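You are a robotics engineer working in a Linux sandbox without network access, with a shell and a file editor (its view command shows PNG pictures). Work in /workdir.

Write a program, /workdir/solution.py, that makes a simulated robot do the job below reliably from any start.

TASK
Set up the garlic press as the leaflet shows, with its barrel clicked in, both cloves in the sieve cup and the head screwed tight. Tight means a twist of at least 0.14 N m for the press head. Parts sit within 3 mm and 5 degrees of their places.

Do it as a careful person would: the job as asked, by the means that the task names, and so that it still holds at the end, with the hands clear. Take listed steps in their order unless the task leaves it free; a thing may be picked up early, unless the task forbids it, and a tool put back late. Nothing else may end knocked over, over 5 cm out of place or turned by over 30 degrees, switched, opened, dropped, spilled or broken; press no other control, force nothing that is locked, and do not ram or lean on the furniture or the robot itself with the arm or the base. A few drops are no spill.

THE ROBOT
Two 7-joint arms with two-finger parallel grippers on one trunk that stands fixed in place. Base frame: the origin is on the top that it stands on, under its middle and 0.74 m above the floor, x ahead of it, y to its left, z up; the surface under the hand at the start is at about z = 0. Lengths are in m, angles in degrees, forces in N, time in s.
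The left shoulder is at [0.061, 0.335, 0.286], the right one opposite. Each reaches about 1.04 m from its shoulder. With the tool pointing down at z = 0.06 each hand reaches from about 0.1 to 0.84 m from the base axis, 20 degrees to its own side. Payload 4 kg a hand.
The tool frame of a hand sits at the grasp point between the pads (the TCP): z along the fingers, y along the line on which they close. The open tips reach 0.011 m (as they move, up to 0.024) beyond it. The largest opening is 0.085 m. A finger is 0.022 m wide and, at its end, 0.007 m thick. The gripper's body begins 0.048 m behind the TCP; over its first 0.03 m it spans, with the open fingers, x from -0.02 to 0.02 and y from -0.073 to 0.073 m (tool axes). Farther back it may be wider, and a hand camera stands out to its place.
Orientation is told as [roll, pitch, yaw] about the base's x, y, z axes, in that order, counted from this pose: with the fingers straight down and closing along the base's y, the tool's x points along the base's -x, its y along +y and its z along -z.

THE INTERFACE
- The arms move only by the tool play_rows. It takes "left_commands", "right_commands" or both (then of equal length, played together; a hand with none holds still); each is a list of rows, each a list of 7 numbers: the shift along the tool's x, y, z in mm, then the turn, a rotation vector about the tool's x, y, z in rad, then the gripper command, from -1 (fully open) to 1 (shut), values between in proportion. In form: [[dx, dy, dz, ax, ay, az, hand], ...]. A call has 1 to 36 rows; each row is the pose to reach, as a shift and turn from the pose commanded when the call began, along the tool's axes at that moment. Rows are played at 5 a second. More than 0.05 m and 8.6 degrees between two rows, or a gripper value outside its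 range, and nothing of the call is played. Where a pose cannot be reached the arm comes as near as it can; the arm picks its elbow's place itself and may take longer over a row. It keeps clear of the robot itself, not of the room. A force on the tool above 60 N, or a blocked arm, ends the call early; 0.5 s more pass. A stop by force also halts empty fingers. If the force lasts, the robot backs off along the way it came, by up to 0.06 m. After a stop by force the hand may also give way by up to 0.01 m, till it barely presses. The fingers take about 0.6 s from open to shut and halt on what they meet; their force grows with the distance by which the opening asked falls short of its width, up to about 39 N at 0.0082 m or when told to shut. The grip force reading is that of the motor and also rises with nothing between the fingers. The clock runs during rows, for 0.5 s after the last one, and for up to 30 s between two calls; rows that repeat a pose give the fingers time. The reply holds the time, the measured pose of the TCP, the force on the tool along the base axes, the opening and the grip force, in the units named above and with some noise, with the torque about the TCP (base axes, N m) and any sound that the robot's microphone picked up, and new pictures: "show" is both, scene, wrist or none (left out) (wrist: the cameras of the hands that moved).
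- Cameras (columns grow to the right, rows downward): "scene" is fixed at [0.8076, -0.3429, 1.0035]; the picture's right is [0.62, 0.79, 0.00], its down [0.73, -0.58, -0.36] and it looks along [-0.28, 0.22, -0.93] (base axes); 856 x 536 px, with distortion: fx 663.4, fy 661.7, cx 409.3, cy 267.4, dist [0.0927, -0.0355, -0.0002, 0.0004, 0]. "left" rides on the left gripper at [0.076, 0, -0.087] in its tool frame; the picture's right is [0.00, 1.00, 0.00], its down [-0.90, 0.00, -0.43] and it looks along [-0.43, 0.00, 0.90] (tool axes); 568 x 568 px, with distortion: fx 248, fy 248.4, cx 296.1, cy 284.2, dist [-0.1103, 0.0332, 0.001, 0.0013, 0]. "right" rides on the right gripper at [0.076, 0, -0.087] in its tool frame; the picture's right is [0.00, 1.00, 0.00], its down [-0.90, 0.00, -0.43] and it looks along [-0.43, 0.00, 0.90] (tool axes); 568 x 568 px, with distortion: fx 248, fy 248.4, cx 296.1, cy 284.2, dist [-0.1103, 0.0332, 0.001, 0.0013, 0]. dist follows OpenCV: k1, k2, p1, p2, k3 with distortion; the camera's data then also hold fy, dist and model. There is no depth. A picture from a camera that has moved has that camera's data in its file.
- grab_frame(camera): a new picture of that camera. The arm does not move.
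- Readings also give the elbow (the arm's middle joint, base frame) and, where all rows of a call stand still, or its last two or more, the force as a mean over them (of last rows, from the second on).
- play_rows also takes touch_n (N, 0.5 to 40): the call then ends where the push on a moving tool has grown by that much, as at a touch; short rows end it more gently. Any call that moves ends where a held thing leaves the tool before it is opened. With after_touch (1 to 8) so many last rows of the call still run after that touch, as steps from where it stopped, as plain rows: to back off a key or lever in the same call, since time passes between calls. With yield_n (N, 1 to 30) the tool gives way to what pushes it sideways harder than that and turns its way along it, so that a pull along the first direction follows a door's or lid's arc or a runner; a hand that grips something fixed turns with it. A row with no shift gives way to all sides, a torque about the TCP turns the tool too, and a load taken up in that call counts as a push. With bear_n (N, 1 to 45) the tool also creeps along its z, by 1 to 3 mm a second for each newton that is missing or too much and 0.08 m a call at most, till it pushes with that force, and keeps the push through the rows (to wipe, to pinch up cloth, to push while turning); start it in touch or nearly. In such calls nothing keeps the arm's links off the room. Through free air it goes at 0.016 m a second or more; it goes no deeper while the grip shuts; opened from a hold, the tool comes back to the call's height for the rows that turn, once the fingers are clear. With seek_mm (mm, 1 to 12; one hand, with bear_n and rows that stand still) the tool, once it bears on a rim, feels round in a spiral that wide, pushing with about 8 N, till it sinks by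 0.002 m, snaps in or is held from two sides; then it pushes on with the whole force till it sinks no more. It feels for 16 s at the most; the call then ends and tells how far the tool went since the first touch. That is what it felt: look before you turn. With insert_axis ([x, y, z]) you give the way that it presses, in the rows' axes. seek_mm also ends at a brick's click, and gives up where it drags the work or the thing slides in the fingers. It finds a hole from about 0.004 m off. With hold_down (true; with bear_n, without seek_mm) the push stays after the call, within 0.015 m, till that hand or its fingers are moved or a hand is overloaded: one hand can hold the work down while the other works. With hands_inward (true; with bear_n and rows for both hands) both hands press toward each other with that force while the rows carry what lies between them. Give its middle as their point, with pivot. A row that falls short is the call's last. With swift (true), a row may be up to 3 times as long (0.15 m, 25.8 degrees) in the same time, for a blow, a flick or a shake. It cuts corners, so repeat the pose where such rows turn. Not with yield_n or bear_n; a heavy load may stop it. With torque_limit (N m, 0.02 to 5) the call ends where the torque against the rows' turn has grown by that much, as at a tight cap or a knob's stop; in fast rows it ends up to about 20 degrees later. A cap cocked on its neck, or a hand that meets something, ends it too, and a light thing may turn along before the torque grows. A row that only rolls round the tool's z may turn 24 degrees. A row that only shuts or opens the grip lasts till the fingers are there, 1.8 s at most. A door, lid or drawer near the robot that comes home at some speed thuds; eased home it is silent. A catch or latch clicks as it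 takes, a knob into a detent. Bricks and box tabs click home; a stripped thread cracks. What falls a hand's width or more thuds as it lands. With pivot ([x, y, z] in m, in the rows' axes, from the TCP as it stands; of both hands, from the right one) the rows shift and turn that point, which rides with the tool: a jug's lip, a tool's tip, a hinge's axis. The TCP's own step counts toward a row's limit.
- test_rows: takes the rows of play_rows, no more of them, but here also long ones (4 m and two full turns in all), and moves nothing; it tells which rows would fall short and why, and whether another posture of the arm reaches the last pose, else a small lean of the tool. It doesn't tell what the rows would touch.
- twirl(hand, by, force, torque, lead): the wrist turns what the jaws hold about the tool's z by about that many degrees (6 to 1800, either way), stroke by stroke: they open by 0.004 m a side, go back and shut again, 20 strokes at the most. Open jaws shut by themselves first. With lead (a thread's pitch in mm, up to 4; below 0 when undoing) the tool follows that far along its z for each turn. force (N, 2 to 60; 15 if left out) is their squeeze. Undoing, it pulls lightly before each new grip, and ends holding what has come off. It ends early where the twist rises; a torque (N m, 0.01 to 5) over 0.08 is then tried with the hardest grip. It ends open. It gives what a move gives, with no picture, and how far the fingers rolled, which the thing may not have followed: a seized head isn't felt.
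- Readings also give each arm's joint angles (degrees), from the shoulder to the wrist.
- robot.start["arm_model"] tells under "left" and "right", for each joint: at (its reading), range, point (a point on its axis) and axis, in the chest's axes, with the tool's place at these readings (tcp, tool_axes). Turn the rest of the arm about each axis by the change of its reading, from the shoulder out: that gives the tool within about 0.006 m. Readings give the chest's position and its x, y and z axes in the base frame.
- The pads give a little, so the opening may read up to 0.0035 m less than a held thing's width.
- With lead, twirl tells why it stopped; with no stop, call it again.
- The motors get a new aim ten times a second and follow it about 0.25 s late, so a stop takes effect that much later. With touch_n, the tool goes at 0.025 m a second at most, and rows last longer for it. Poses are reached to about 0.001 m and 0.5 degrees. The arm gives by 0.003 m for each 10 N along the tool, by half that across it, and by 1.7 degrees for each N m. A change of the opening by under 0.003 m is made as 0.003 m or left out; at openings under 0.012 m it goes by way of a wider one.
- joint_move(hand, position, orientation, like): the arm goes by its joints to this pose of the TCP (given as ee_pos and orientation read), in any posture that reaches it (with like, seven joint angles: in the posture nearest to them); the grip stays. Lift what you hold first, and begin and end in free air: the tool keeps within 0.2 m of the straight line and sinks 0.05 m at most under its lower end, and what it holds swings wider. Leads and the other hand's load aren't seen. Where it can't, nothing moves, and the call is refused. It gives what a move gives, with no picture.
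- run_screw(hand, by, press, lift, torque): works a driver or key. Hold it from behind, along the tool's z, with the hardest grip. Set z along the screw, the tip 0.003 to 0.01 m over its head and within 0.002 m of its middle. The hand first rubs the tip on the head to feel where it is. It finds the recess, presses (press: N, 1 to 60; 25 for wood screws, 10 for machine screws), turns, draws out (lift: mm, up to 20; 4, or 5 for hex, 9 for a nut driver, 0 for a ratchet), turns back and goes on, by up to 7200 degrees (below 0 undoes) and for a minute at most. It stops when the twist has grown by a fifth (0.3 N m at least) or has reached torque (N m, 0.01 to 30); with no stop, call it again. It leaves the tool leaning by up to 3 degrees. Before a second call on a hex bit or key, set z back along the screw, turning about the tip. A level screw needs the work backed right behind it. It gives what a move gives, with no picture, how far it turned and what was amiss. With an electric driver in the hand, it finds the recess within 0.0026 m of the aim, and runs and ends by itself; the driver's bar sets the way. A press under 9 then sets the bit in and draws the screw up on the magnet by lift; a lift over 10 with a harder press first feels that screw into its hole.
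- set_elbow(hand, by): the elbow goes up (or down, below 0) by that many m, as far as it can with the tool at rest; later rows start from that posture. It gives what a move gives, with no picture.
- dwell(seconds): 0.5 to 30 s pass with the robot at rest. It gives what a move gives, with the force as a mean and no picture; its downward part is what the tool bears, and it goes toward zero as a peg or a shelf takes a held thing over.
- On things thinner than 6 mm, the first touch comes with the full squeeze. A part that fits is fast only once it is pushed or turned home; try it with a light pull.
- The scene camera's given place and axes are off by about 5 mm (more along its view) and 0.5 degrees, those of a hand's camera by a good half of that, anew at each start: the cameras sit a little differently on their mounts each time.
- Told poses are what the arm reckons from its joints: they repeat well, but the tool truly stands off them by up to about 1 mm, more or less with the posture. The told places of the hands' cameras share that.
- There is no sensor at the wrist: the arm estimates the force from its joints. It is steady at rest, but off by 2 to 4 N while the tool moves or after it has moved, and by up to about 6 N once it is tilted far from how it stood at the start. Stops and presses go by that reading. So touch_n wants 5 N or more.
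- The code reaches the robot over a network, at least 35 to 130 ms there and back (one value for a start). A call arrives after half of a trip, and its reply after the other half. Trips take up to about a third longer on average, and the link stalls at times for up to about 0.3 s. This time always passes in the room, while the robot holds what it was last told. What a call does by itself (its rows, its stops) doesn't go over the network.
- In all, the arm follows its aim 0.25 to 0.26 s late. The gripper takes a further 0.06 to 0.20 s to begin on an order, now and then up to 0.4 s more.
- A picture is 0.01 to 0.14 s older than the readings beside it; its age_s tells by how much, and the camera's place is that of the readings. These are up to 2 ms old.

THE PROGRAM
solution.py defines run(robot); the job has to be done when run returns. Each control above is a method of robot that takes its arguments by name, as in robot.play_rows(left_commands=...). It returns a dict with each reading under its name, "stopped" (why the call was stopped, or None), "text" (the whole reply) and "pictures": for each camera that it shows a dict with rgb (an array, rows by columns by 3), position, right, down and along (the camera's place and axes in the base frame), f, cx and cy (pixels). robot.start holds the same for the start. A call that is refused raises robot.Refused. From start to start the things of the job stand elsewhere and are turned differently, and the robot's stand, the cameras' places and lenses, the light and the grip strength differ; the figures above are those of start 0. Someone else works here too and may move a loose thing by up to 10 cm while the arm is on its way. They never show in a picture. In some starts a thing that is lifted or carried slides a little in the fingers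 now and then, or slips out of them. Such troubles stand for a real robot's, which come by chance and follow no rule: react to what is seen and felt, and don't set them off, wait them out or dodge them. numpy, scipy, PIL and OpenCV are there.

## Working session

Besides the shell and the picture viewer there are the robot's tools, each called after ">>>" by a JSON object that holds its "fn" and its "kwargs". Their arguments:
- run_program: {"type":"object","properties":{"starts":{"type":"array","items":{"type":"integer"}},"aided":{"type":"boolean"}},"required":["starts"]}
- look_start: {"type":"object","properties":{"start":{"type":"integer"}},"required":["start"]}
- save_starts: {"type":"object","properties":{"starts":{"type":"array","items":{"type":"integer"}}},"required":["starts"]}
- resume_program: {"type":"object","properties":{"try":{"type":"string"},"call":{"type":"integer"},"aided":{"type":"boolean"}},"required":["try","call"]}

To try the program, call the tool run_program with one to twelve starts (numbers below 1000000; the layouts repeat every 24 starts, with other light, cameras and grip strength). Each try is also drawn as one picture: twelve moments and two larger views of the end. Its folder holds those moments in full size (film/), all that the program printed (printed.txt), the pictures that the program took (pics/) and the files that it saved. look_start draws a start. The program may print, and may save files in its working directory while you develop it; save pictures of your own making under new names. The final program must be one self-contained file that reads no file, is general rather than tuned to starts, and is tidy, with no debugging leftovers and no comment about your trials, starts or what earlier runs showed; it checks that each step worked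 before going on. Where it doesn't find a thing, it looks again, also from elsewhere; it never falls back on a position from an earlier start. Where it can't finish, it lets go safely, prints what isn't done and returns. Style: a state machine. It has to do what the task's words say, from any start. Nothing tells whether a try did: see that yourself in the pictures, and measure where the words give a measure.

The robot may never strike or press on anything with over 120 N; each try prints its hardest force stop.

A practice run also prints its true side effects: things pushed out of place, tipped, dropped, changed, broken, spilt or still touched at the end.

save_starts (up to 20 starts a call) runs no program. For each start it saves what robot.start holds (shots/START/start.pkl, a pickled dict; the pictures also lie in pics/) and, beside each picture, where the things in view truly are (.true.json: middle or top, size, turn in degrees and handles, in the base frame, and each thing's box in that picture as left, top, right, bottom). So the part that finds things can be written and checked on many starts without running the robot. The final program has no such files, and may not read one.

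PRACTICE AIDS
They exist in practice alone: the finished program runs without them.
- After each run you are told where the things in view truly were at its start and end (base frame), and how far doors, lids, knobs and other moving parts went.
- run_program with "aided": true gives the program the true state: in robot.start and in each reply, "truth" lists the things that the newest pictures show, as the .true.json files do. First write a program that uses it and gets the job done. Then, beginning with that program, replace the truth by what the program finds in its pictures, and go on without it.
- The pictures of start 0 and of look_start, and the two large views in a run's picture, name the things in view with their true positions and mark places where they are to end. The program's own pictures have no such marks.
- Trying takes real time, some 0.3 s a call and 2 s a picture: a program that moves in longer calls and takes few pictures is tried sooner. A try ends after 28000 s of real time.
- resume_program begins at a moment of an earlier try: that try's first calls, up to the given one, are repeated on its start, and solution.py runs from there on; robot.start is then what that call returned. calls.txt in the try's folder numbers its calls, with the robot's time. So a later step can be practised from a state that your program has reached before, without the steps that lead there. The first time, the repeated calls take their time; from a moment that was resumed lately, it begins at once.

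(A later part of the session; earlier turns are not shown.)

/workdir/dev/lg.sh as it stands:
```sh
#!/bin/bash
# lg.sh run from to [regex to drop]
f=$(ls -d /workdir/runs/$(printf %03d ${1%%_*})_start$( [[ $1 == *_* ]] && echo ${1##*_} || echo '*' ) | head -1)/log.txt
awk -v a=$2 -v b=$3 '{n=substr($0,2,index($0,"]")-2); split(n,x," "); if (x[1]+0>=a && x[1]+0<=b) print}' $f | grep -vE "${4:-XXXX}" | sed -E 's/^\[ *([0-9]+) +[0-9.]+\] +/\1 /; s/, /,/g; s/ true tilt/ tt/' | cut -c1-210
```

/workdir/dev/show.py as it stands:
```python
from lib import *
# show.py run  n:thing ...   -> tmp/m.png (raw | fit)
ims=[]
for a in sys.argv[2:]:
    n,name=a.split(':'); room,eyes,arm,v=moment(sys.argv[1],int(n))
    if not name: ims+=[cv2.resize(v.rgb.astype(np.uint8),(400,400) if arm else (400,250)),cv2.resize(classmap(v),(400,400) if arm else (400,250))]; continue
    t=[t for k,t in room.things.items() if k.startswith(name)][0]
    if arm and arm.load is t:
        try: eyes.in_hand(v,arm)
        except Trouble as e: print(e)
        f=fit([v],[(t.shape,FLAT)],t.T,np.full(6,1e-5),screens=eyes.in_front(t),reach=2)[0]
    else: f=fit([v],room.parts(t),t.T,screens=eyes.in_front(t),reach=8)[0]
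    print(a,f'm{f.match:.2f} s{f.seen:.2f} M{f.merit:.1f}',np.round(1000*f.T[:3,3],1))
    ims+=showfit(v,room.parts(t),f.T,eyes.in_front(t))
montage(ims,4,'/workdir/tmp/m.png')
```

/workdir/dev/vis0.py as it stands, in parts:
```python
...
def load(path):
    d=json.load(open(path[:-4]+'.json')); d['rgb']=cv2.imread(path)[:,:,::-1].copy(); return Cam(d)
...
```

```bash
cd /workdir; dev/lg.sh 28_0 14 48 'STATE (NEXT)'; echo; dev/lg.sh 28_5 28 38; dev/lg.sh 28_2 84 93; cd dev; python show.py 28_5 37:catch 61:catch; cp ../tmp/m.png ../tmp/m1.png; python show.py 28_2 92:sieve 92:; python - <<'EOF'
import cv2,numpy as np
cv2.imwrite('/workdir/tmp/m.png',np.vstack([cv2.imread('/workdir/tmp/m1.png'),cv2.imread('/workdir/tmp/m.png')]))
EOF
```

```text
14 pic right
15 joint r 0  [518.7,-50.8,90.2] [0.1,20.2,15.0] F [0.1,1.5,0.7] Mz -0.09 w 0.0853 0.1 q7 151.7 
16 pic right
16 follow stand True m0.91 s1.00 M4.8 (450.7,-70.7,0.0) lean0.0 yaw96.8 d1.2   ERR[-0.3  0.3  0. ] tt0 yaw97.0
16 follow saucer True m0.55 s1.00 M1.3 (274.3,-200.7,0.0) lean0.0 yaw0.0 d1.8   ERR[ 0.3  0.3 -0.5] tt0 yaw-5.0
16 follow catch cup True m0.70 s0.75 M2.2 (504.9,-261.5,0.0) lean0.0 yaw0.0 d1.5   ERR[0.9 0.5 0. ] tt0 yaw45.0
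16 follow yoke True m0.96 s1.00 M4.7 (651.7,-6.6,5.0) lean0.0 yaw5.8 d1.8   ERR[ 0.7 -0.6  0. ] tt0 yaw-174.0
16 follow barrel True m0.82 s0.90 M4.3 (672.5,-188.7,0.0) lean0.0 yaw0.1 d1.8   ERR[-0.5  0.3  0. ] tt0 yaw108.0
16 follow first clove True m0.88 s1.00 M2.9 (291.1,-201.8,11.2) lean0.0 yaw-100.1 d1.7   ERR[0.1 0.2 0.2] tt9 yaw4.0
16 follow second clove True m0.91 s1.00 M3.4 (253.8,-198.3,11.2) lean0.0 yaw-109.4 d1.9   ERR[-0.2  0.7  0.2] tt9 yaw-12.0
16 follow stand True m0.88 s1.00 M4.4 (450.8,-70.7,0.0) lean0.0 yaw96.9 d0.8   ERR[-0.2  0.3  0. ] tt0 yaw97.0
16 follow catch cup True m0.59 s0.67 M1.5 (505.2,-263.0,0.0) lean0.0 yaw0.0 d1.6   ERR[ 1.2 -1.   0. ] tt0 yaw45.0
16 follow stand True m0.90 s1.00 M4.7 (450.7,-70.7,0.0) lean0.0 yaw96.9 d1.1   ERR[-0.3  0.3  0. ] tt0 yaw97.0
16 follow saucer True m0.52 s1.00 M1.1 (274.3,-200.2,0.0) lean0.0 yaw0.0 d1.9   ERR[ 0.3  0.8 -0.5] tt0 yaw-5.0
16 follow catch cup True m0.62 s1.00 M2.4 (504.1,-260.6,0.0) lean0.0 yaw0.0 d1.9   ERR[0.1 1.4 0. ] tt0 yaw45.0
16 follow yoke True m0.94 s1.00 M4.6 (652.3,-6.7,5.0) lean0.0 yaw5.7 d1.7   ERR[ 1.3 -0.7  0. ] tt0 yaw-174.0
16 follow first clove True m0.87 s1.00 M2.8 (291.3,-202.1,11.2) lean0.0 yaw-95.3 d1.8   ERR[ 0.3 -0.1  0.2] tt9 yaw4.0
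16 follow second clove True m0.89 s1.00 M3.1 (254.0,-198.3,11.2) lean0.0 yaw-107.2 d2.0   ERR[-0.   0.7  0.2] tt9 yaw-12.0
16 follow stand True m0.88 s1.00 M4.4 (450.8,-70.6,0.0) lean0.0 yaw96.9 d0.8   ERR[-0.2  0.4  0. ] tt0 yaw97.0
16 follow catch cup True m0.63 s0.79 M2.0 (503.4,-260.9,0.0) lean0.0 yaw-0.0 d1.6   ERR[-0.6  1.1  0. ] tt0 yaw45.0
16 calibrated [ 2.   -0.79 -1.71 -0.    0.06  0.09] m0.89 s0.99 M22.2
16 STATE PLAN catch cup
16 plan right w53 a0 tilt0 c0.8+0.6 SEAT (450.8,-70.6,15.0) lean0.0 yaw6.9
16 STATE APPROACH catch cup
17 joint r 0  [503.2,-261.6,123.4] [0.0,0.2,-60.1] F [0.5,1.1,0.7] Mz -0.18 w 0.0853 0.1 q7 109.9 
18 play_ r 3  [503.3,-261.3,123.5] [0.0,0.2,-60.0] F [0.7,0.9,0.8] Mz -0.19 w 0.0691 0.0 q7 109.9 
19 play_ r 2  [503.2,-261.2,123.4] [0.2,-0.3,-60.0] F [0.5,0.5,0.4] Mz -0.12 w 0.0691 0.1 q7 109.4 
20 pic right
20 follow stand True m0.83 s0.46 M1.9 (450.9,-70.9,0.0) lean0.0 yaw97.0 d1.1   ERR[-0.1  0.1  0. ] tt0 yaw97.0
20 follow catch cup True m0.60 s1.00 M2.1 (505.1,-261.1,0.0) lean0.0 yaw-0.0 d1.0   ERR[1.1 0.9 0. ] tt0 yaw45.0
20 follow barrel True m0.85 s1.00 M5.3 (674.1,-188.8,0.0) lean0.0 yaw0.1 d1.7   ERR[1.1 0.2 0. ] tt0 yaw108.0
20 follow first clove True m0.70 s0.94 M1.3 (292.9,-203.1,11.2) lean0.0 yaw-99.8 d1.4   ERR[ 1.9 -1.1  0.2] tt9 yaw4.0
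21 play_ r 4  [504.6,-260.5,73.5] [-0.2,0.3,-60.0] F [-0.6,-0.3,0.8] Mz -0.1 w 0.0691 0.1 q7 109.2 
22 pic right
22 follow stand None m0.77 s0.30 M1.1 (450.8,-70.8,0.0) lean0.0 yaw96.9 d1.1   ERR[-0.2  0.2  0. ] tt0 yaw97.0
22 follow catch cup True m0.66 s1.00 M2.6 (505.0,-261.2,0.0) lean0.0 yaw-0.1 d0.8   ERR[1.  0.8 0. ] tt0 yaw45.0
22 follow barrel True m0.69 s0.55 M2.0 (674.8,-188.9,0.0) lean0.0 yaw0.1 d1.7   ERR[1.8 0.1 0. ] tt0 yaw108.0
22 STATE GRASP catch cup
23 play_ r 2  [505.1,-261.1,62.0] [0.1,-0.2,-60.0] F [-0.1,0.0,1.9] Mz 0.07 w 0.0691 0.1 q7 108.7 
24 play_ r 3 {'touch_n': 9} [504.9,-261.3,33.2] [0.0,-0.2,-60.0] F [0.8,-0.3,1.0] Mz 0.05 w 0.0691 0.0 q7 108.3 
25 play_ r 3  [504.9,-261.3,33.5] [0.0,-0.2,-60.0] F [0.8,-0.2,1.4] Mz 0.05 w 0.0529 39.1 q7 108.3 
26 play_ r 4  [505.1,-261.4,68.3] [0.0,-0.2,-60.0] F [0.4,0.8,-0.1] Mz 0.1 w 0.0529 39.1 q7 109.4 
26 STATE CARRY catch cup
27 joint r 0  [484.3,-144.3,144.1] [0.0,-0.2,-56.0] F [1.2,-0.1,-1.1] Mz -0.02 w 0.0529 38.3 q7 97.7 
28 joint r 0  [450.8,-70.2,148.8] [0.0,0.0,-53.2] F [1.1,-0.1,-0.9] Mz -0.29 w 0.0529 38.7 q7 92.1 
28 STATE FIT catch cup
29 pic right
29 in_hand ['m0.87 s0.85 M3.9','m0.84 s0.86 M3.6','m0.43 s0.86 M0.6','m0.42 s0.85 M0.5','m0.48 s0.86 M1.0','m0.87 s0.85 M3.8'] vs nominal [ 0.1  0.  -0.1 -0.   0.2 -0. ] (450.7,-70.1,115.3) lean0.2 yaw6.8   ERR
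29 follow stand True m0.92 s0.65 M3.2 (450.7,-70.4,0.0) lean0.0 yaw96.8 d1.0   ERR[-0.3  0.6  0. ] tt0 yaw97.0
29 follow saucer True m0.50 s1.00 M0.9 (274.4,-199.7,0.0) lean0.0 yaw0.0 d1.9   ERR[ 0.4  1.3 -0.5] tt0 yaw-5.0
29 follow yoke True m0.94 s1.00 M4.2 (652.6,-6.3,5.0) lean0.0 yaw5.8 d2.0   ERR[ 1.6 -0.3  0. ] tt0 yaw-174.0
29 follow first clove True m0.88 s1.00 M2.7 (291.6,-201.9,11.2) lean0.0 yaw-93.9 d1.8   ERR[0.6 0.1 0.2] tt9 yaw4.0
29 follow second clove True m0.85 s1.00 M2.2 (254.1,-198.0,11.2) lean0.0 yaw-107.1 d2.0   ERR[0.1 1.  0.2] tt9 yaw-12.0
30 play_ r 10  [450.5,-70.8,67.9] [0.0,0.0,-53.2] F [0.9,-0.2,1.2] Mz 0.12 w 0.0529 39.1 q7 91.2 
31 pic right
31 in_hand ['m0.84 s0.86 M3.6','m0.82 s0.86 M3.5','m0.35 s0.86 M-0.0','m0.43 s0.85 M0.6','m0.48 s0.86 M1.0','m0.83 s0.85 M3.6'] vs nominal [ 0.1  0.  -0.1 -0.   0.2 -0. ] (450.4,-70.7,34.4) lean0.2 yaw6.8   ERR
31 follow stand True m0.93 s0.68 M3.4 (450.6,-70.7,0.0) lean0.0 yaw96.8 d0.8   ERR[-0.4  0.3  0. ] tt0 yaw97.0
31 follow saucer True m0.72 s0.45 M1.1 (274.8,-199.6,-0.0) lean0.0 yaw-0.1 d2.0   ERR[ 0.8  1.4 -0.5] tt0 yaw-5.0
31 follow yoke True m0.92 s0.81 M3.3 (652.7,-6.4,5.0) lean0.0 yaw5.9 d2.2   ERR[ 1.7 -0.4  0. ] tt0 yaw-174.0
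31 follow first clove True m0.79 s1.00 M2.2 (292.4,-200.6,11.2) lean0.0 yaw-92.3 d2.0   ERR[1.4 1.4 0.2] tt9 yaw4.0
32 play_ r 2  [450.3,-71.0,59.0] [0.1,-0.5,-53.2] F [1.1,-0.1,0.3] Mz -0.06 w 0.0529 38.7 q7 90.6 
33 play_ r 5 {'touch_n': 8} [450.9,-70.6,48.8] [0.0,-0.1,-53.2] F [-0.3,-0.7,5.2] Mz -0.13 w 0.0529 38.5 q7 90.8 
33 STATE FASTEN catch cup
33 STATE RELEASE catch cup
34 play_ r 3  [450.7,-70.7,48.8] [0.0,0.0,-53.2] F [0.6,0.0,0.5] Mz -0.04 w 0.0695 0.1 q7 90.9 
35 play_ r 4  [450.9,-70.1,107.0] [0.0,0.0,-53.2] F [-0.1,1.2,-0.3] Mz -0.1 w 0.0695 0.1 q7 90.8 
35 STATE CHECK catch cup
36 play_ r 3  [450.9,-70.1,106.9] [0.0,0.0,-53.2] F [0.0,1.0,-0.2] Mz -0.1 w 0.0853 0.0 q7 90.8 
37 joint r 0  [460.5,-115.2,108.9] [0.1,4.9,-75.1] F [0.2,1.0,0.8] Mz 0.06 w 0.0853 0.0 q7 83.7 
38 pic right
38 follow stand True m0.85 s1.00 M5.0 (450.7,-70.7,0.0) lean0.0 yaw96.9 d0.8   ERR[-0.3  0.3  0. ] tt0 yaw97.0
38 follow saucer True m0.52 s0.87 M0.9 (274.7,-200.6,-0.0) lean0.0 yaw-0.1 d1.8   ERR[ 0.7  0.4 -0.5] tt0 yaw-5.0
38 follow yoke True m0.94 s0.62 M2.7 (652.5,-6.3,5.0) lean0.0 yaw5.8 d1.7   ERR[ 1.5 -0.3  0. ] tt0 yaw-174.0
38 follow first clove True m0.88 s1.00 M2.2 (291.7,-202.6,11.2) lean0.0 yaw-93.3 d1.7   ERR[ 0.7 -0.6  0.2] tt9 yaw4.0
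38 follow second clove True m0.80 s1.00 M2.4 (254.0,-198.7,11.2) lean0.0 yaw-107.1 d2.0   ERR[-0.   0.3  0.2] tt9 yaw-12.0
38 measure catch cup ['m0.74 s1.00 M2.1 (0.1,0.5,15.9) lean0.1 yaw-90.0','m0.93 s1.00 M3.1 (0.8,-0.1,20.2) lean0.1 yaw-90.0','m0.43 s1.00 M0.4 (0.3,-0.1,28.9) lean0.0 yaw-90.0','m0.31 s1.00 M-0.2 (-0.0,0.2,42.7
38 TROUBLE check Trouble("the catch cup doesn't sit where it should")
38 STATE RECOVER catch cup
39 play_ r 3  [460.9,-117.5,138.9] [0.1,4.9,-75.0] F [0.9,-0.5,-1.6] Mz -0.04 w 0.0853 0.1 q7 83.5 
40 play_ r 3  [460.9,-117.5,138.6] [0.0,4.9,-75.0] F [0.7,-0.5,-1.6] Mz -0.05 w 0.0853 0.1 q7 83.5 
40 STATE PLAN catch cup
40 plan right w53 a0 tilt0 c0.2+0.5 SEAT (450.7,-70.7,15.0) lean0.0 yaw6.9
40 STATE APPROACH catch cup
41 joint r 0  [451.0,-70.1,143.7] [-0.2,0.2,-68.1] F [0.5,-1.3,0.2] Mz -0.07 w 0.0853 0.0 q7 77.8 
42 play_ r 3  [450.9,-70.3,143.5] [-0.2,0.2,-68.1] F [0.7,-1.3,0.1] Mz -0.07 w 0.0691 0.1 q7 77.8 
43 play_ r 2  [450.8,-69.9,144.7] [0.1,-0.2,-68.1] F [0.6,-0.3,0.2] Mz -0.08 w 0.0691 0.1 q7 77.3 
44 pic right
44 follow stand True m0.94 s0.98 M5.0 (450.6,-70.2,0.0) lean0.0 yaw96.9 d1.0   ERR[-0.4  0.8  0. ] tt0 yaw97.0
44 follow saucer True m0.49 s1.00 M0.9 (274.5,-199.8,-0.0) lean0.0 yaw-0.1 d2.0   ERR[ 0.5  1.2 -0.5] tt0 yaw-5.0
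44 follow catch cup True m0.99 s0.86 M4.5 (449.9,-68.1,20.2) lean0.1 yaw7.0 d0.0   ERR[-1.   1.9  5.2] tt0 yaw51.0
44 follow yoke True m0.89 s1.00 M4.0 (652.2,-6.0,5.0) lean0.0 yaw5.8 d1.8   ERR[1.2 0.  0. ] tt0 yaw-174.0
44 follow first clove True m0.89 s1.00 M3.0 (291.6,-201.8,11.2) lean0.0 yaw-92.1 d2.0   ERR[0.6 0.2 0.2] tt9 yaw4.0
44 follow second clove True m0.77 s1.00 M2.3 (254.2,-197.6,11.2) lean0.0 yaw-106.6 d2.1   ERR[0.2 1.4 0.2] tt9 yaw-12.0
45 play_ r 4  [450.4,-70.3,92.7] [-0.1,0.3,-68.1] F [0.2,0.9,-0.1] Mz -0.21 w 0.0691 0.1 q7 77.4 
46 pic right
46 follow stand True m0.92 s0.93 M4.6 (450.5,-70.6,0.0) lean0.0 yaw96.9 d0.9   ERR[-0.5  0.4  0. ] tt0 yaw97.0
46 follow saucer True m0.55 s0.68 M0.9 (275.1,-200.3,-0.0) lean0.0 yaw-0.0 d2.1   ERR[ 1.1  0.7 -0.5] tt0 yaw-5.0
46 follow catch cup True m0.83 s0.85 M3.5 (449.7,-68.1,20.2) lean0.1 yaw6.7 d0.0   ERR[-1.3  1.9  5.2] tt0 yaw51.0
46 follow yoke True m0.90 s0.71 M2.9 (652.1,-6.2,5.0) lean0.0 yaw5.9 d1.9   ERR[ 1.1 -0.2  0. ] tt0 yaw-174.0
46 follow first clove True m0.85 s1.00 M2.5 (291.2,-202.5,11.2) lean0.0 yaw-90.6 d2.1   ERR[ 0.2 -0.5  0.2] tt9 yaw4.0
46 follow second clove True m0.79 s1.00 M2.6 (253.7,-198.5,11.2) lean0.0 yaw-107.7 d2.3   ERR[-0.3  0.5  0.2] tt9 yaw-12.0
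46 STATE GRASP catch cup
47 play_ r 2  [451.0,-69.8,82.3] [-0.1,0.3,-68.1] F [0.7,-0.6,0.8] Mz 0.06 w 0.0691 0.1 q7 77.3 
48 play_ r 3 {'touch_n': 9} [450.9,-70.0,53.8] [0.1,-0.2,-68.1] F [1.1,0.8,2.0] Mz 0.05 w 0.0691 0.0 q7 76.5 

28 play_ r 9  [221.1,26.6,68.2] [-0.5,0.0,-137.6] F [0.0,-1.2,1.8] Mz -0.1 w 0.0524 35.8 q7 -23.2 
29 pic right
29 in_hand ['m0.78 s0.84 M3.1','m0.63 s0.84 M2.0','m0.36 s0.84 M0.1','m0.52 s0.83 M1.2','m0.43 s0.84 M0.6','m0.72 s0.83 M2.7'] vs nominal [-0.1  0.  -0.   0.   0.1  0. ] (220.9,26.8,34.6) lean0.5 yaw-47.6   ERR
29 follow stand True m0.91 s0.65 M3.1 (221.6,26.2,0.0) lean0.0 yaw177.3 d0.8   ERR[-0.4  0.2  0. ] tt0 yaw177.0
30 play_ r 2  [221.6,25.4,58.7] [0.3,-0.2,-137.6] F [0.0,0.2,0.9] Mz -0.04 w 0.0524 36.0 q7 -23.9 
31 play_ r 5 {'touch_n': 8} [221.4,27.3,48.3] [0.1,-0.2,-137.5] F [-0.7,-0.2,3.3] Mz 0.18 w 0.0524 35.9 q7 -24.0 
31 STATE FASTEN catch cup
31 STATE RELEASE catch cup
32 play_ r 3  [221.3,27.2,47.3] [0.1,-0.2,-137.6] F [-0.3,-0.6,0.5] Mz 0.2 w 0.0692 0.0 q7 -24.0 
33 play_ r 4  [221.8,27.1,107.1] [0.1,-0.1,-137.6] F [0.9,0.8,1.8] Mz -0.16 w 0.0692 0.1 q7 -23.9 
33 STATE CHECK catch cup
34 play_ r 3  [221.8,27.2,107.0] [0.1,-0.1,-137.6] F [0.8,1.0,1.8] Mz -0.15 w 0.0852 0.1 q7 -23.9 
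35 joint r 0  [221.3,-1.1,162.3] [-1.2,2.8,-109.0] F [0.5,0.8,-0.6] Mz -0.18 w 0.0852 0.1 q7 9.3 
36 joint r 0  [221.4,-20.8,105.7] [-0.1,5.0,-90.1] F [1.1,0.2,2.2] Mz 0.01 w 0.0852 0.0 q7 32.4 
37 pic right
37 follow stand True m0.84 s1.00 M4.9 (221.1,26.2,0.0) lean0.0 yaw177.4 d0.8   ERR[-0.9  0.2  0. ] tt0 yaw177.0
37 follow yoke True m0.96 s0.95 M4.4 (248.3,-129.6,5.0) lean0.0 yaw103.2 d1.5   ERR[-0.7 -0.6  0. ] tt0 yaw-77.0
37 measure catch cup ['m0.99 s1.00 M3.4 (-0.1,-0.4,18.4) lean0.2 yaw135.2','m0.99 s1.00 M3.4 (-0.1,-0.6,19.5) lean0.1 yaw135.2','m0.41 s1.00 M0.3 (0.0,-0.1,28.9) lean0.0 yaw135.2','m0.29 s1.00 M-0.3 (0.2,0.3,42
37 TROUBLE check Trouble("the catch cup doesn't sit where it should")
37 STATE RECOVER catch cup
38 play_ r 3  [221.5,-23.0,135.3] [-0.1,5.0,-90.1] F [1.1,-0.4,0.9] Mz -0.27 w 0.0852 0.1 q7 32.1 
84 play_ l 4  [194.7,-42.8,146.0] [0.3,-0.4,179.5] F [2.4,0.0,-0.6] Mz 0.04 w 0.0623 0.0 q7 -68.9 
84 STATE CHECK barrel
85 play_ l 3  [194.7,-42.7,145.8] [0.3,-0.4,179.5] F [2.4,0.0,-0.6] Mz 0.03 w 0.0853 0.1 q7 -68.9 
86 joint l 0  [155.3,-33.7,156.4] [0.3,5.1,164.9] F [2.4,0.4,-0.7] Mz 0.06 w 0.0853 0.0 q7 -69.3 
87 pic left
87 follow stand True m0.83 s1.00 M5.4 (196.2,-42.9,0.0) lean0.0 yaw104.6 d1.0   ERR[ 1.2 -0.9  0. ] tt0 yaw104.0
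87 follow saucer True m0.63 s0.80 M1.4 (183.0,255.7,-0.0) lean0.0 yaw-0.0 d2.5   ERR[ 0.  -2.3 -0.5] tt0 yaw-89.0
87 follow first clove True m0.92 s1.00 M3.7 (183.3,276.5,11.2) lean0.0 yaw165.5 d2.8   ERR[-0.7 -2.5  0.2] tt9 yaw-96.0
87 follow second clove True m0.91 s1.00 M2.8 (183.8,238.9,11.2) lean0.0 yaw179.3 d2.4   ERR[-0.2 -2.1  0.2] tt9 yaw-80.0
87 measure barrel ['m0.80 s1.00 M4.2 (0.3,-0.1,58.7) lean0.3 yaw-90.2','m0.86 s1.00 M4.9 (-0.0,0.2,62.7) lean0.4 yaw-90.2','m0.56 s1.00 M2.0 (1.2,-0.2,71.8) lean0.4 yaw-90.2','m0.41 s1.00 M0.6 (0.5,1.0,85.6) le
87 STATE NEXT barrel
87 STATE SEARCH sieve cup
88 pic left
88 follow stand True m0.83 s1.00 M5.4 (196.0,-43.1,0.0) lean0.0 yaw104.6 d1.0   ERR[ 1.  -1.1  0. ] tt0 yaw104.0
88 follow saucer True m0.64 s0.80 M1.5 (183.5,255.6,0.0) lean0.0 yaw-0.0 d2.5   ERR[ 0.5 -2.4 -0.5] tt0 yaw-89.0
88 follow first clove True m0.93 s1.00 M3.8 (183.6,276.2,11.2) lean0.0 yaw165.0 d2.8   ERR[-0.4 -2.8  0.2] tt9 yaw-96.0
88 follow second clove True m0.91 s1.00 M2.8 (184.1,238.6,11.2) lean0.0 yaw179.3 d2.4   ERR[ 0.1 -2.4  0.2] tt9 yaw-80.0
88 search sieve cup (116.0,-230.7,19.8) lean90.0 yaw-121.8  ERR[ 0.4 -4.4 -2.2] tt0 yaw-38.0
88 search head LOST
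88 STATE NEXT sieve cup
88 STATE PLAN sieve cup
88 plan left w40 a120 tilt30 c4.3+2.3 STAGE (319.4,-209.6,19.8) lean90.0 yaw-151.8
88 STATE APPROACH sieve cup
89 joint l 0  [140.6,-191.7,110.2] [-0.2,-29.9,-121.7] F [1.3,-0.8,0.7] Mz -0.21 w 0.0853 0.1 q7 -89.1 
90 play_ l 3  [140.5,-191.7,110.2] [-0.2,-30.0,-121.7] F [1.3,-0.8,0.6] Mz -0.21 w 0.0564 0.1 q7 -89.0 
91 play_ l 2  [140.5,-191.7,110.2] [-0.2,-30.0,-121.7] F [1.3,-0.7,0.7] Mz -0.22 w 0.0564 0.0 q7 -89.0 
92 pic left
92 follow stand None m0.96 s0.14 M0.7 (195.5,-42.9,0.0) lean0.0 yaw104.5 d1.0   ERR[ 0.5 -0.9  0. ] tt0 yaw104.0
92 follow sieve cup False m0.39 s1.00 M0.3 (113.6,-230.1,19.8) lean90.0 yaw-119.9 d1.7   ERR[-1.4 -4.2 -2.2] tt0 yaw-38.0
92 search sieve cup LOST
92 TROUBLE approach Trouble("the sieve cup isn't seen before the hand")
92 STATE RECOVER sieve cup
93 play_ l 3  [147.7,-178.8,136.9] [0.0,-30.0,-121.7] F [1.4,0.7,-2.4] Mz -0.03 w 0.0564 0.1 q7 -90.3 
37:catch m0.87 s1.00 M2.8 [222.6  25.7  15. ]
61:catch m0.79 s1.00 M2.3 [222.5  26.8  15. ]
92:sieve m0.39 s1.00 M0.3 [ 113.6 -230.1   19.8]
```

View /workdir/tmp/m.png

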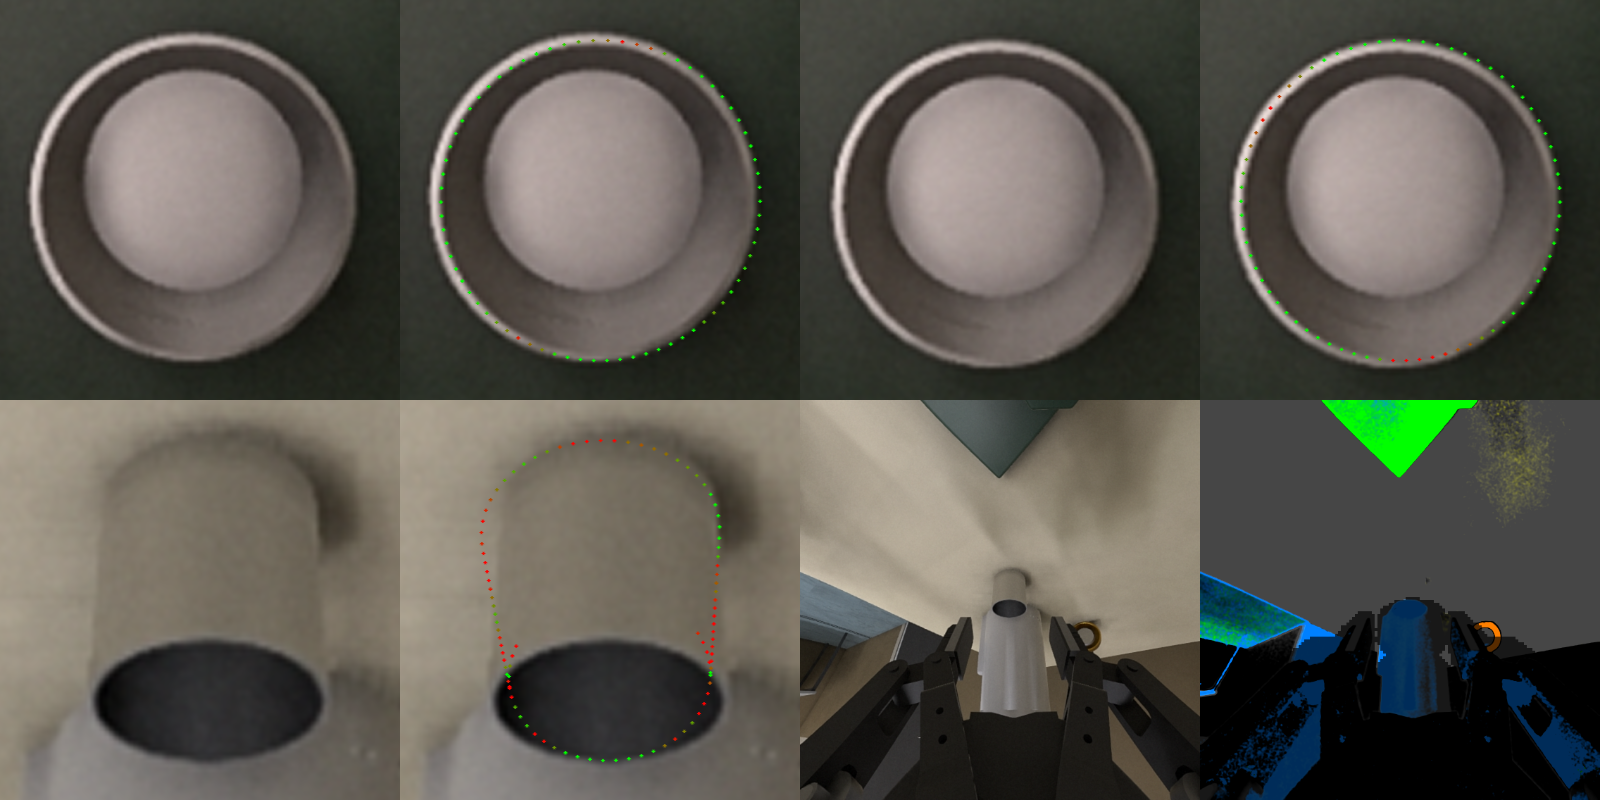

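```bash
cd /workdir; dev/lg.sh 28_2 93 140 'follow (stand|saucer|first|second|yoke)|STATE NEXT|play_|search head' | cut -c1-150; echo; dev/lg.sh 28_5 186 219 'follow (stand|saucer|first|second|yoke)|STATE NEXT' | cut -c1-170;  python - <<'EOF'
import json
for t in json.load(open('/workdir/shots/1/pics/000_scene.true.json'))['things']: print(t['name'],t.get('size'))
EOF
```

```text
94 STATE SEARCH sieve cup
95 pic left
95 search sieve cup LOST
96 joint l 0  [379.7,-11.5,393.2] [15.2,-21.3,-122.1] F [1.4,-1.0,-0.7] Mz -0.19 w 0.0853 0.0 q7 -89.8 
97 joint l 0  [297.4,328.3,604.0] [20.1,-0.2,-89.8] F [1.6,-1.0,-0.8] Mz 0.03 w 0.0853 0.0 q7 -90.3 
98 pic scene
98 search sieve cup (104.7,-251.1,0.0) lean0.0 yaw0.0  ERR[ 0.7 -6.1  0. ] tt0 yaw-38.0
98 STATE INSPECT sieve cup
99 joint l 0  [395.4,48.3,421.0] [8.1,15.9,174.2] F [0.4,-0.4,0.3] Mz 0.0 w 0.0853 0.1 q7 -37.2 
100 joint l 0  [124.1,-173.2,215.4] [0.0,19.9,74.8] F [1.9,1.0,0.5] Mz -0.12 w 0.0853 0.2 q7 17.2 
101 pic left
101 follow sieve cup True m0.91 s1.00 M4.3 (106.1,-246.7,0.0) lean0.0 yaw-0.0 d1.3   ERR[ 2.1 -1.7  0. ] tt0 yaw-38.0
101 STATE PLAN sieve cup
101 plan right w40 a45 tilt45 c2.8+1.6 SEAT (196.0,-43.1,88.0) lean0.0 yaw-75.4
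102 joint l 0  [396.0,48.8,421.8] [-8.3,15.7,117.8] F [1.3,1.1,0.4] Mz -0.1 w 0.0853 0.0 q7 17.7 
103 joint l 0  [298.0,328.7,604.0] [-5.9,19.2,161.8] F [1.4,0.4,-1.0] Mz -0.04 w 0.0853 0.0 q7 17.2 
104 joint r 0  [276.8,-63.1,188.5] [0.0,20.0,-15.2] F [1.1,-1.1,1.0] Mz -0.01 w 0.0853 0.1 q7 136.9 
105 pic right
105 follow sieve cup True m0.49 s1.00 M1.2 (100.6,-247.9,0.0) lean0.0 yaw0.0 d1.3   ERR[-3.4 -2.9  0. ] tt0 yaw-38.0
106 joint r 0  [188.5,-78.9,164.4] [0.1,5.0,-105.0] F [0.1,1.7,-0.8] Mz 0.01 w 0.0853 0.1 q7 15.3 
107 pic right
108 joint r 0  [160.2,-35.1,164.3] [0.0,4.8,164.9] F [1.7,-0.7,-0.7] Mz 0.08 w 0.0853 0.0 q7 -96.0 
109 pic right
110 joint r 0  [204.1,-6.9,164.7] [0.0,5.1,74.8] F [0.1,2.4,0.7] Mz 0.0 w 0.0853 0.0 q7 -156.2 
111 pic right
111 follow sieve cup True m0.45 s1.00 M0.9 (104.5,-242.4,0.0) lean0.0 yaw0.0 d1.9   ERR[0.5 2.6 0. ] tt0 yaw-38.0
111 follow sieve cup False m0.52 s1.00 M1.5 (102.5,-245.7,0.0) lean0.0 yaw0.0 d1.9   ERR[-1.5 -0.7  0. ] tt0 yaw-38.0
111 search sieve cup LOST
111 calibrated [ 1.03  0.86  1.75 -0.03  0.42  0.07] m0.74 s1.00 M20.9
111 STATE SEARCH sieve cup
112 pic right
112 search sieve cup LOST
113 joint r 0  [366.8,-115.3,388.8] [3.0,-7.3,52.1] F [-1.4,1.7,-1.2] Mz -0.1 w 0.0853 0.1 q7 -156.0 
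114 joint r 0  [297.4,-329.1,603.9] [-8.3,-18.4,25.0] F [3.4,-0.8,-1.5] Mz 0.1 w 0.0853 0.2 q7 -155.4 
115 pic scene
115 search sieve cup (104.4,-251.0,0.0) lean0.0 yaw0.0  ERR[ 0.4 -6.   0. ] tt0 yaw-38.0
115 STATE INSPECT sieve cup
116 joint l 0  [426.4,28.4,405.9] [1.6,13.8,81.8] F [1.9,0.0,1.8] Mz -0.12 w 0.0853 0.1 q7 63.9 
117 joint l 0  [204.7,-222.8,132.0] [0.1,35.0,15.0] F [1.8,-1.8,0.8] Mz -0.13 w 0.0853 0.0 q7 112.4 
118 pic left
118 follow sieve cup True m0.75 s1.00 M3.5 (106.2,-245.3,0.0) lean0.0 yaw-0.0 d1.1   ERR[ 2.2 -0.3  0. ] tt0 yaw-38.0
118 STATE PLAN sieve cup
118 plan right w40 a45 tilt45 c2.9+1.7 SEAT (195.4,-41.6,88.0) lean0.0 yaw-46.1
119 joint l 0  [426.1,29.9,405.9] [-9.5,10.4,33.0] F [0.4,-0.8,0.3] Mz 0.11 w 0.0853 0.2 q7 112.4 
120 joint l 0  [297.8,329.1,603.6] [-18.6,-7.4,68.7] F [1.9,0.5,-1.0] Mz -0.07 w 0.0853 0.0 q7 111.9 
120 STATE APPROACH sieve cup
121 joint r 0  [361.4,-223.1,321.6] [13.0,-1.7,114.7] F [0.1,-0.8,1.2] Mz -0.04 w 0.0853 0.1 q7 -86.4 
122 joint r 0  [169.6,-208.4,117.7] [-0.2,-44.9,-150.1] F [-2.5,-0.8,1.8] Mz -0.06 w 0.0853 0.1 q7 -18.2 
125 pic right
125 follow sieve cup False m0.52 s1.00 M1.5 (107.2,-243.2,0.0) lean0.0 yaw-0.0 d1.1   ERR[3.2 1.8 0. ] tt0 yaw-38.0
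125 search sieve cup LOST
125 TROUBLE approach Trouble("the sieve cup isn't seen before the hand")
125 STATE RECOVER sieve cup
126 STATE SEARCH sieve cup
127 pic right
127 search sieve cup LOST
128 joint r 0  [360.8,-222.2,321.5] [3.7,-12.5,-176.2] F [-1.7,2.3,0.3] Mz 0.08 w 0.0853 0.0 q7 -18.1 
129 joint r 0  [297.2,-329.0,604.0] [-6.6,18.8,160.7] F [2.1,1.4,-0.4] Mz -0.2 w 0.0853 0.0 q7 -17.8 
130 pic scene
130 search sieve cup (104.6,-251.1,0.0) lean0.0 yaw0.0  ERR[ 0.6 -6.1  0. ] tt0 yaw-38.0
130 STATE INSPECT sieve cup
131 joint l 0  [423.7,26.7,405.6] [-9.2,9.9,33.0] F [2.3,0.3,1.2] Mz -0.16 w 0.0853 0.0 q7 111.7 
132 joint l 0  [204.0,-223.4,132.0] [0.1,35.2,14.9] F [2.4,-0.3,1.6] Mz -0.21 w 0.0853 0.0 q7 112.1 
133 pic left
133 follow sieve cup True m0.74 s1.00 M3.4 (105.8,-245.6,0.0) lean0.0 yaw-0.0 d1.1   ERR[ 1.8 -0.6  0. ] tt0 yaw-38.0
133 STATE PLAN sieve cup
133 plan right w40 a45 tilt45 c2.4+1.7 SEAT (195.4,-41.6,88.0) lean0.0 yaw-46.1
134 joint l 0  [427.3,29.8,406.5] [-9.3,10.2,33.5] F [2.2,-0.2,0.6] Mz 0.01 w 0.0853 0.1 q7 112.0 
135 joint l 0  [297.6,328.6,603.9] [-19.0,-7.3,69.3] F [0.3,0.5,-1.7] Mz 0.05 w 0.0853 0.1 q7 111.3 
135 STATE APPROACH sieve cup
136 joint r 0  [356.1,-212.4,326.7] [-0.8,-13.0,-172.2] F [1.5,-0.3,1.3] Mz -0.04 w 0.0853 0.0 q7 -10.5 
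137 joint r 0  [169.5,-209.1,117.6] [0.1,-45.0,-149.9] F [-1.1,-1.0,1.9] Mz 0.06 w 0.0853 0.0 q7 -3.0 
140 pic right
140 follow sieve cup False m0.46 s1.00 M1.0 (103.1,-244.9,0.0) lean0.0 yaw-0.0 d1.1   ERR[-0.9  0.1  0. ] tt0 yaw-38.0
140 search sieve cup LOST
140 TROUBLE approach Trouble("the sieve cup isn't seen before the hand")
140 STATE RECOVER sieve cup

186 play_ r 4  [221.4,27.0,91.1] [-0.3,-0.2,-47.7] F [1.1,-0.1,1.1] Mz 0.16 w 0.0692 0.0 q7 64.1 
187 pic right
187 follow catch cup True m0.96 s0.82 M4.3 (219.9,27.8,18.3) lean0.2 yaw-47.5 d0.0   ERR[-2.1  1.9  3.3] tt0 yaw75.0
187 follow barrel True m0.81 s1.00 M4.9 (133.3,-92.5,0.0) lean0.0 yaw-0.1 d1.5   ERR[0.3 0.5 0. ] tt0 yaw110.0
187 STATE GRASP catch cup
188 play_ r 2  [221.6,27.4,80.3] [0.2,0.1,-47.2] F [0.3,-0.6,1.3] Mz 0.05 w 0.0692 0.2 q7 64.4 
189 play_ r 3 {'touch_n': 9} [221.3,26.5,51.9] [-0.2,-0.2,-47.7] F [0.6,0.7,-0.1] Mz 0.14 w 0.0692 0.0 q7 63.4 
190 play_ r 3  [221.9,26.4,52.3] [-0.1,-0.2,-47.7] F [0.8,0.5,-0.1] Mz 0.07 w 0.0528 37.1 q7 63.4 
191 play_ r 4  [222.0,26.6,87.2] [-0.4,-0.4,-47.7] F [-0.5,1.5,0.6] Mz -0.07 w 0.0 29.3 q7 64.7 stopped in row 4 (right hand): the held thing left the tool;
191 TROUBLE grasp Dropped('the catch cup slipped out of the fingers')
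191 STATE RECOVER catch cup
192 play_ r 3  [221.8,26.9,117.3] [-0.3,-0.3,-47.7] F [0.7,0.0,-0.3] Mz -0.22 w 0.0 30.0 q7 64.6 
193 play_ r 3  [221.9,26.9,117.0] [-0.3,-0.4,-47.7] F [0.7,0.0,-0.4] Mz -0.2 w 0.0852 0.0 q7 64.6 
193 STATE SEARCH catch cup
194 pic right
194 follow barrel True m0.88 s1.00 M5.5 (133.6,-92.3,0.0) lean0.0 yaw-0.1 d1.5   ERR[0.6 0.7 0. ] tt0 yaw110.0
194 search catch cup LOST
195 joint r 0  [403.8,-111.2,375.3] [9.4,3.3,-82.0] F [-0.8,-0.2,0.2] Mz -0.29 w 0.0852 0.0 q7 64.5 
196 joint r 0  [297.8,-329.0,603.8] [18.4,8.5,-113.8] F [0.3,0.2,0.5] Mz -0.25 w 0.0852 0.1 q7 64.4 
197 pic scene
197 follow barrel True m0.85 s1.00 M5.2 (125.9,-97.5,0.0) lean0.0 yaw-0.1 d1.5   ERR[-7.1 -4.5  0. ] tt0 yaw110.0
197 follow sieve cup True m0.74 s1.00 M3.4 (282.7,-328.1,0.0) lean0.0 yaw0.0 d3.7   ERR[-9.3 -4.1  0. ] tt0 yaw117.0
197 follow head True m0.70 s1.00 M3.6 (182.8,-415.6,27.0) lean90.0 yaw-30.9 d28.1   ERR[-10.2  -3.6   0. ] tt90 yaw-99.0
197 search catch cup (229.3,7.1,36.4) lean81.1 yaw136.2  ERR[-4.1 -7.9  7.9] tt0 yaw88.0
197 STATE INSPECT catch cup
198 joint r 0  [237.7,-17.2,178.8] [0.1,4.9,-59.9] F [-0.8,-0.3,-0.3] Mz -0.02 w 0.0852 0.1 q7 67.1 
199 pic right
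199 follow catch cup True m0.46 s0.98 M1.0 (234.7,12.8,36.4) lean81.1 yaw137.0 d1.0   ERR[ 1.1 -2.4  7.9] tt0 yaw88.0
199 follow barrel True m0.84 s1.00 M5.2 (133.2,-92.8,0.0) lean0.0 yaw-0.1 d1.4   ERR[0.2 0.2 0. ] tt0 yaw110.0
199 STATE PLAN catch cup
199 plan right w53 a60 tilt25 c3.1+2.9 STAGE (420.0,260.0,0.0) lean0.0 yaw30.0
199 STATE APPROACH catch cup
200 joint r 0  [203.9,72.6,132.8] [-15.6,-20.0,-35.4] F [0.3,-1.0,-1.6] Mz 0.19 w 0.0852 0.0 q7 57.8 
201 play_ r 3  [204.0,72.6,133.0] [-16.1,-20.1,-35.2] F [-0.2,-0.8,-1.3] Mz 0.17 w 0.0692 0.1 q7 57.9 
202 play_ r 2  [203.4,73.4,133.2] [-15.6,-19.9,-34.9] F [-0.9,0.2,-1.2] Mz 0.2 w 0.0692 0.0 q7 58.0 
203 pic right
203 follow catch cup True m0.45 s0.92 M0.8 (237.2,15.3,36.4) lean81.1 yaw144.4 d1.4   ERR[ 2.3 -1.5  7.9] tt0 yaw88.0
203 follow barrel True m0.83 s1.00 M5.2 (133.2,-93.2,0.0) lean0.0 yaw-0.1 d2.0   ERR[ 0.2 -0.2  0. ] tt0 yaw110.0
203 follow head True m0.71 s0.74 M2.7 (191.4,-417.0,27.0) lean90.0 yaw-30.8 d7.9   ERR[-1.5 -4.9  0. ] tt90 yaw-99.0
204 play_ r 4  [207.5,51.1,88.7] [-15.8,-20.0,-28.0] F [0.2,3.0,-1.1] Mz -0.08 w 0.0692 0.0 q7 59.9 
205 pic right
205 follow catch cup True m0.51 s0.92 M1.3 (239.4,16.5,36.4) lean81.1 yaw142.4 d1.3   ERR[4.9 0.1 7.9] tt0 yaw88.0
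205 follow barrel True m0.77 s1.00 M4.7 (133.4,-92.6,0.0) lean0.0 yaw-0.1 d1.8   ERR[0.4 0.4 0. ] tt0 yaw110.0
205 follow head True m0.75 s1.00 M3.9 (192.0,-417.2,27.0) lean90.0 yaw-29.2 d7.4   ERR[-0.5 -4.3  0. ] tt90 yaw-99.0
206 play_ r 2  [210.2,54.0,87.6] [-15.6,-20.5,-29.6] F [-0.4,2.0,-0.7] Mz -0.07 w 0.0692 0.1 q7 59.0 
207 pic right
207 follow catch cup True m0.51 s0.91 M1.2 (239.2,17.1,36.4) lean81.1 yaw141.0 d1.3   ERR[4.9 1.  7.9] tt0 yaw88.0
207 follow barrel True m0.75 s1.00 M4.6 (133.5,-91.7,0.0) lean0.0 yaw-0.1 d1.9   ERR[0.5 1.3 0. ] tt0 yaw110.0
207 follow head True m0.74 s1.00 M3.9 (191.8,-415.6,27.0) lean90.0 yaw-29.4 d7.4   ERR[-0.7 -2.8  0. ] tt90 yaw-99.0
207 STATE GRASP catch cup
208 play_ r 2  [212.7,49.1,77.6] [-15.8,-19.6,-30.9] F [0.2,0.6,1.4] Mz 0.07 w 0.0692 0.0 q7 58.9 
209 play_ r 3 {'touch_n': 9} [217.2,38.6,51.7] [-16.1,-20.3,-30.8] F [0.8,0.4,0.1] Mz 0.04 w 0.0692 0.1 q7 57.9 
210 play_ r 3  [214.5,36.0,53.7] [-16.8,-20.3,-30.9] F [-4.8,-4.0,5.1] Mz -0.16 w 0.0532 37.0 q7 57.9 
211 play_ r 4  [217.4,38.2,86.8] [-16.0,-20.3,-31.0] F [-1.1,0.9,-1.1] Mz -0.19 w 0.0532 36.8 q7 58.8 
211 STATE CARRY catch cup
212 joint r 0  [216.9,38.4,148.0] [-16.0,-20.2,-31.0] F [-1.5,0.8,-2.4] Mz -0.2 w 0.0532 36.5 q7 60.6 
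213 joint r 0  [206.5,187.3,86.2] [5.3,9.4,-69.1] F [0.8,-1.1,0.9] Mz -0.05 w 0.0532 36.1 q7 37.9 
214 joint r 0  [250.5,245.8,85.7] [8.6,26.0,-88.7] F [-0.4,-1.1,-1.7] Mz -0.1 w 0.0532 36.6 q7 25.9 
215 joint r 0  [412.4,251.8,68.2] [0.5,60.1,-134.5] F [2.5,-1.0,0.5] Mz 0.33 w 0.0532 36.0 q7 6.8 
215 STATE SET_DOWN catch cup
216 pic right
216 TROUBLE set_down Trouble("the catch cup isn't seen in the fingers")
216 STATE RECOVER catch cup
217 play_ r 3  [412.3,251.9,98.1] [0.5,60.1,-134.4] F [1.6,-0.8,1.2] Mz -0.06 w 0.0532 36.4 q7 8.5 
217 STATE CARRY catch cup
218 joint r 0  [411.3,251.6,68.0] [-0.4,59.8,-135.2] F [1.7,-1.6,0.0] Mz 0.28 w 0.0532 37.1 q7 6.5 
218 STATE SET_DOWN catch cup
219 pic right
219 TROUBLE set_down Trouble("the catch cup isn't seen in the fingers")
219 STATE RECOVER catch cup
press stand [0.17, 0.11, 0.088]
steel catch cup [0.054, 0.054, 0.032]
press yoke [0.148, 0.072, 0.01]
steel sieve cup [0.04, 0.04, 0.044]
plump garlic clove [0.015, 0.027, 0.013]
plump garlic clove [0.015, 0.027, 0.013]
brass barrel [0.058, 0.057, 0.058]
press head [0.054, 0.054, 0.07]
leaflet [0.42, 0.193, 0.265]
white saucer [0.11, 0.11, 0.015]
```

```bash
cd /workdir/dev; python show.py 28_2 125:sieve 140:sieve 140: 111:sieve; cp ../tmp/m.png ../tmp/m1.png; python show.py 28_5 199:catch 199: ; python - <<'EOF'
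import cv2,numpy as np
cv2.imwrite('/workdir/tmp/m.png',np.vstack([cv2.imread('/workdir/tmp/m1.png'),cv2.imread('/workdir/tmp/m.png')]))
EOF
```

```text
125:sieve m0.51 s1.00 M1.5 [ 107.2 -243.2    0. ]
140:sieve m0.46 s1.00 M1.0 [ 103.  -244.9    0. ]
111:sieve m0.00 s0.00 M0.0 [ 106.1 -246.7    0. ]
199:catch m0.42 s0.99 M0.6 [234.6  11.3  36.4]Traceback (most recent call last):
  File "/workdir/dev/show.py", line 14, in <module>
    ims+=showfit(v,room.parts(t),f.T,eyes.in_front(t))
         ~~~~~~~^^^^^^^^^^^^^^^^^^^^^^^^^^^^^^^^^^^^^^
  File "/workdir/dev/lib.py", line 88, in showfit
    miss,clear=v.nearest_edges(u,nrm,1.5); sup=clear*ramp(np.abs(miss),1.6,0.8)
               ~~~~~~~~~~~~~~~^^^^^^^^^^^
  File "/workdir/src/e_vision.py", line 106, in nearest_edges
    values = sum(sample(self.detail, line + k * beside) for k in (-1, 0, 1)) / 3
             ~~~^^^^^^^^^^^^^^^^^^^^^^^^^^^^^^^^^^^^^^^^^^^^^^^^^^^^^^^^^^^^
  File "/workdir/src/e_vision.py", line 106, in <genexpr>
    values = sum(sample(self.detail, line + k * beside) for k in (-1, 0, 1)) / 3
                 ~~~~~~^^^^^^^^^^^^^^^^^^^^^^^^^^^^^^^^
  File "/workdir/src/e_vision.py", line 19, in sample
    values = cv2.remap(image, flat, None, cv2.INTER_LINEAR, borderMode=cv2.BORDER_REPLICATE)
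cv2.error: OpenCV(4.12.0) /io/opencv/modules/imgproc/src/imgwarp.cpp:1703: error: (-215:Assertion failed) !_map1.empty() in function 'remap'
```

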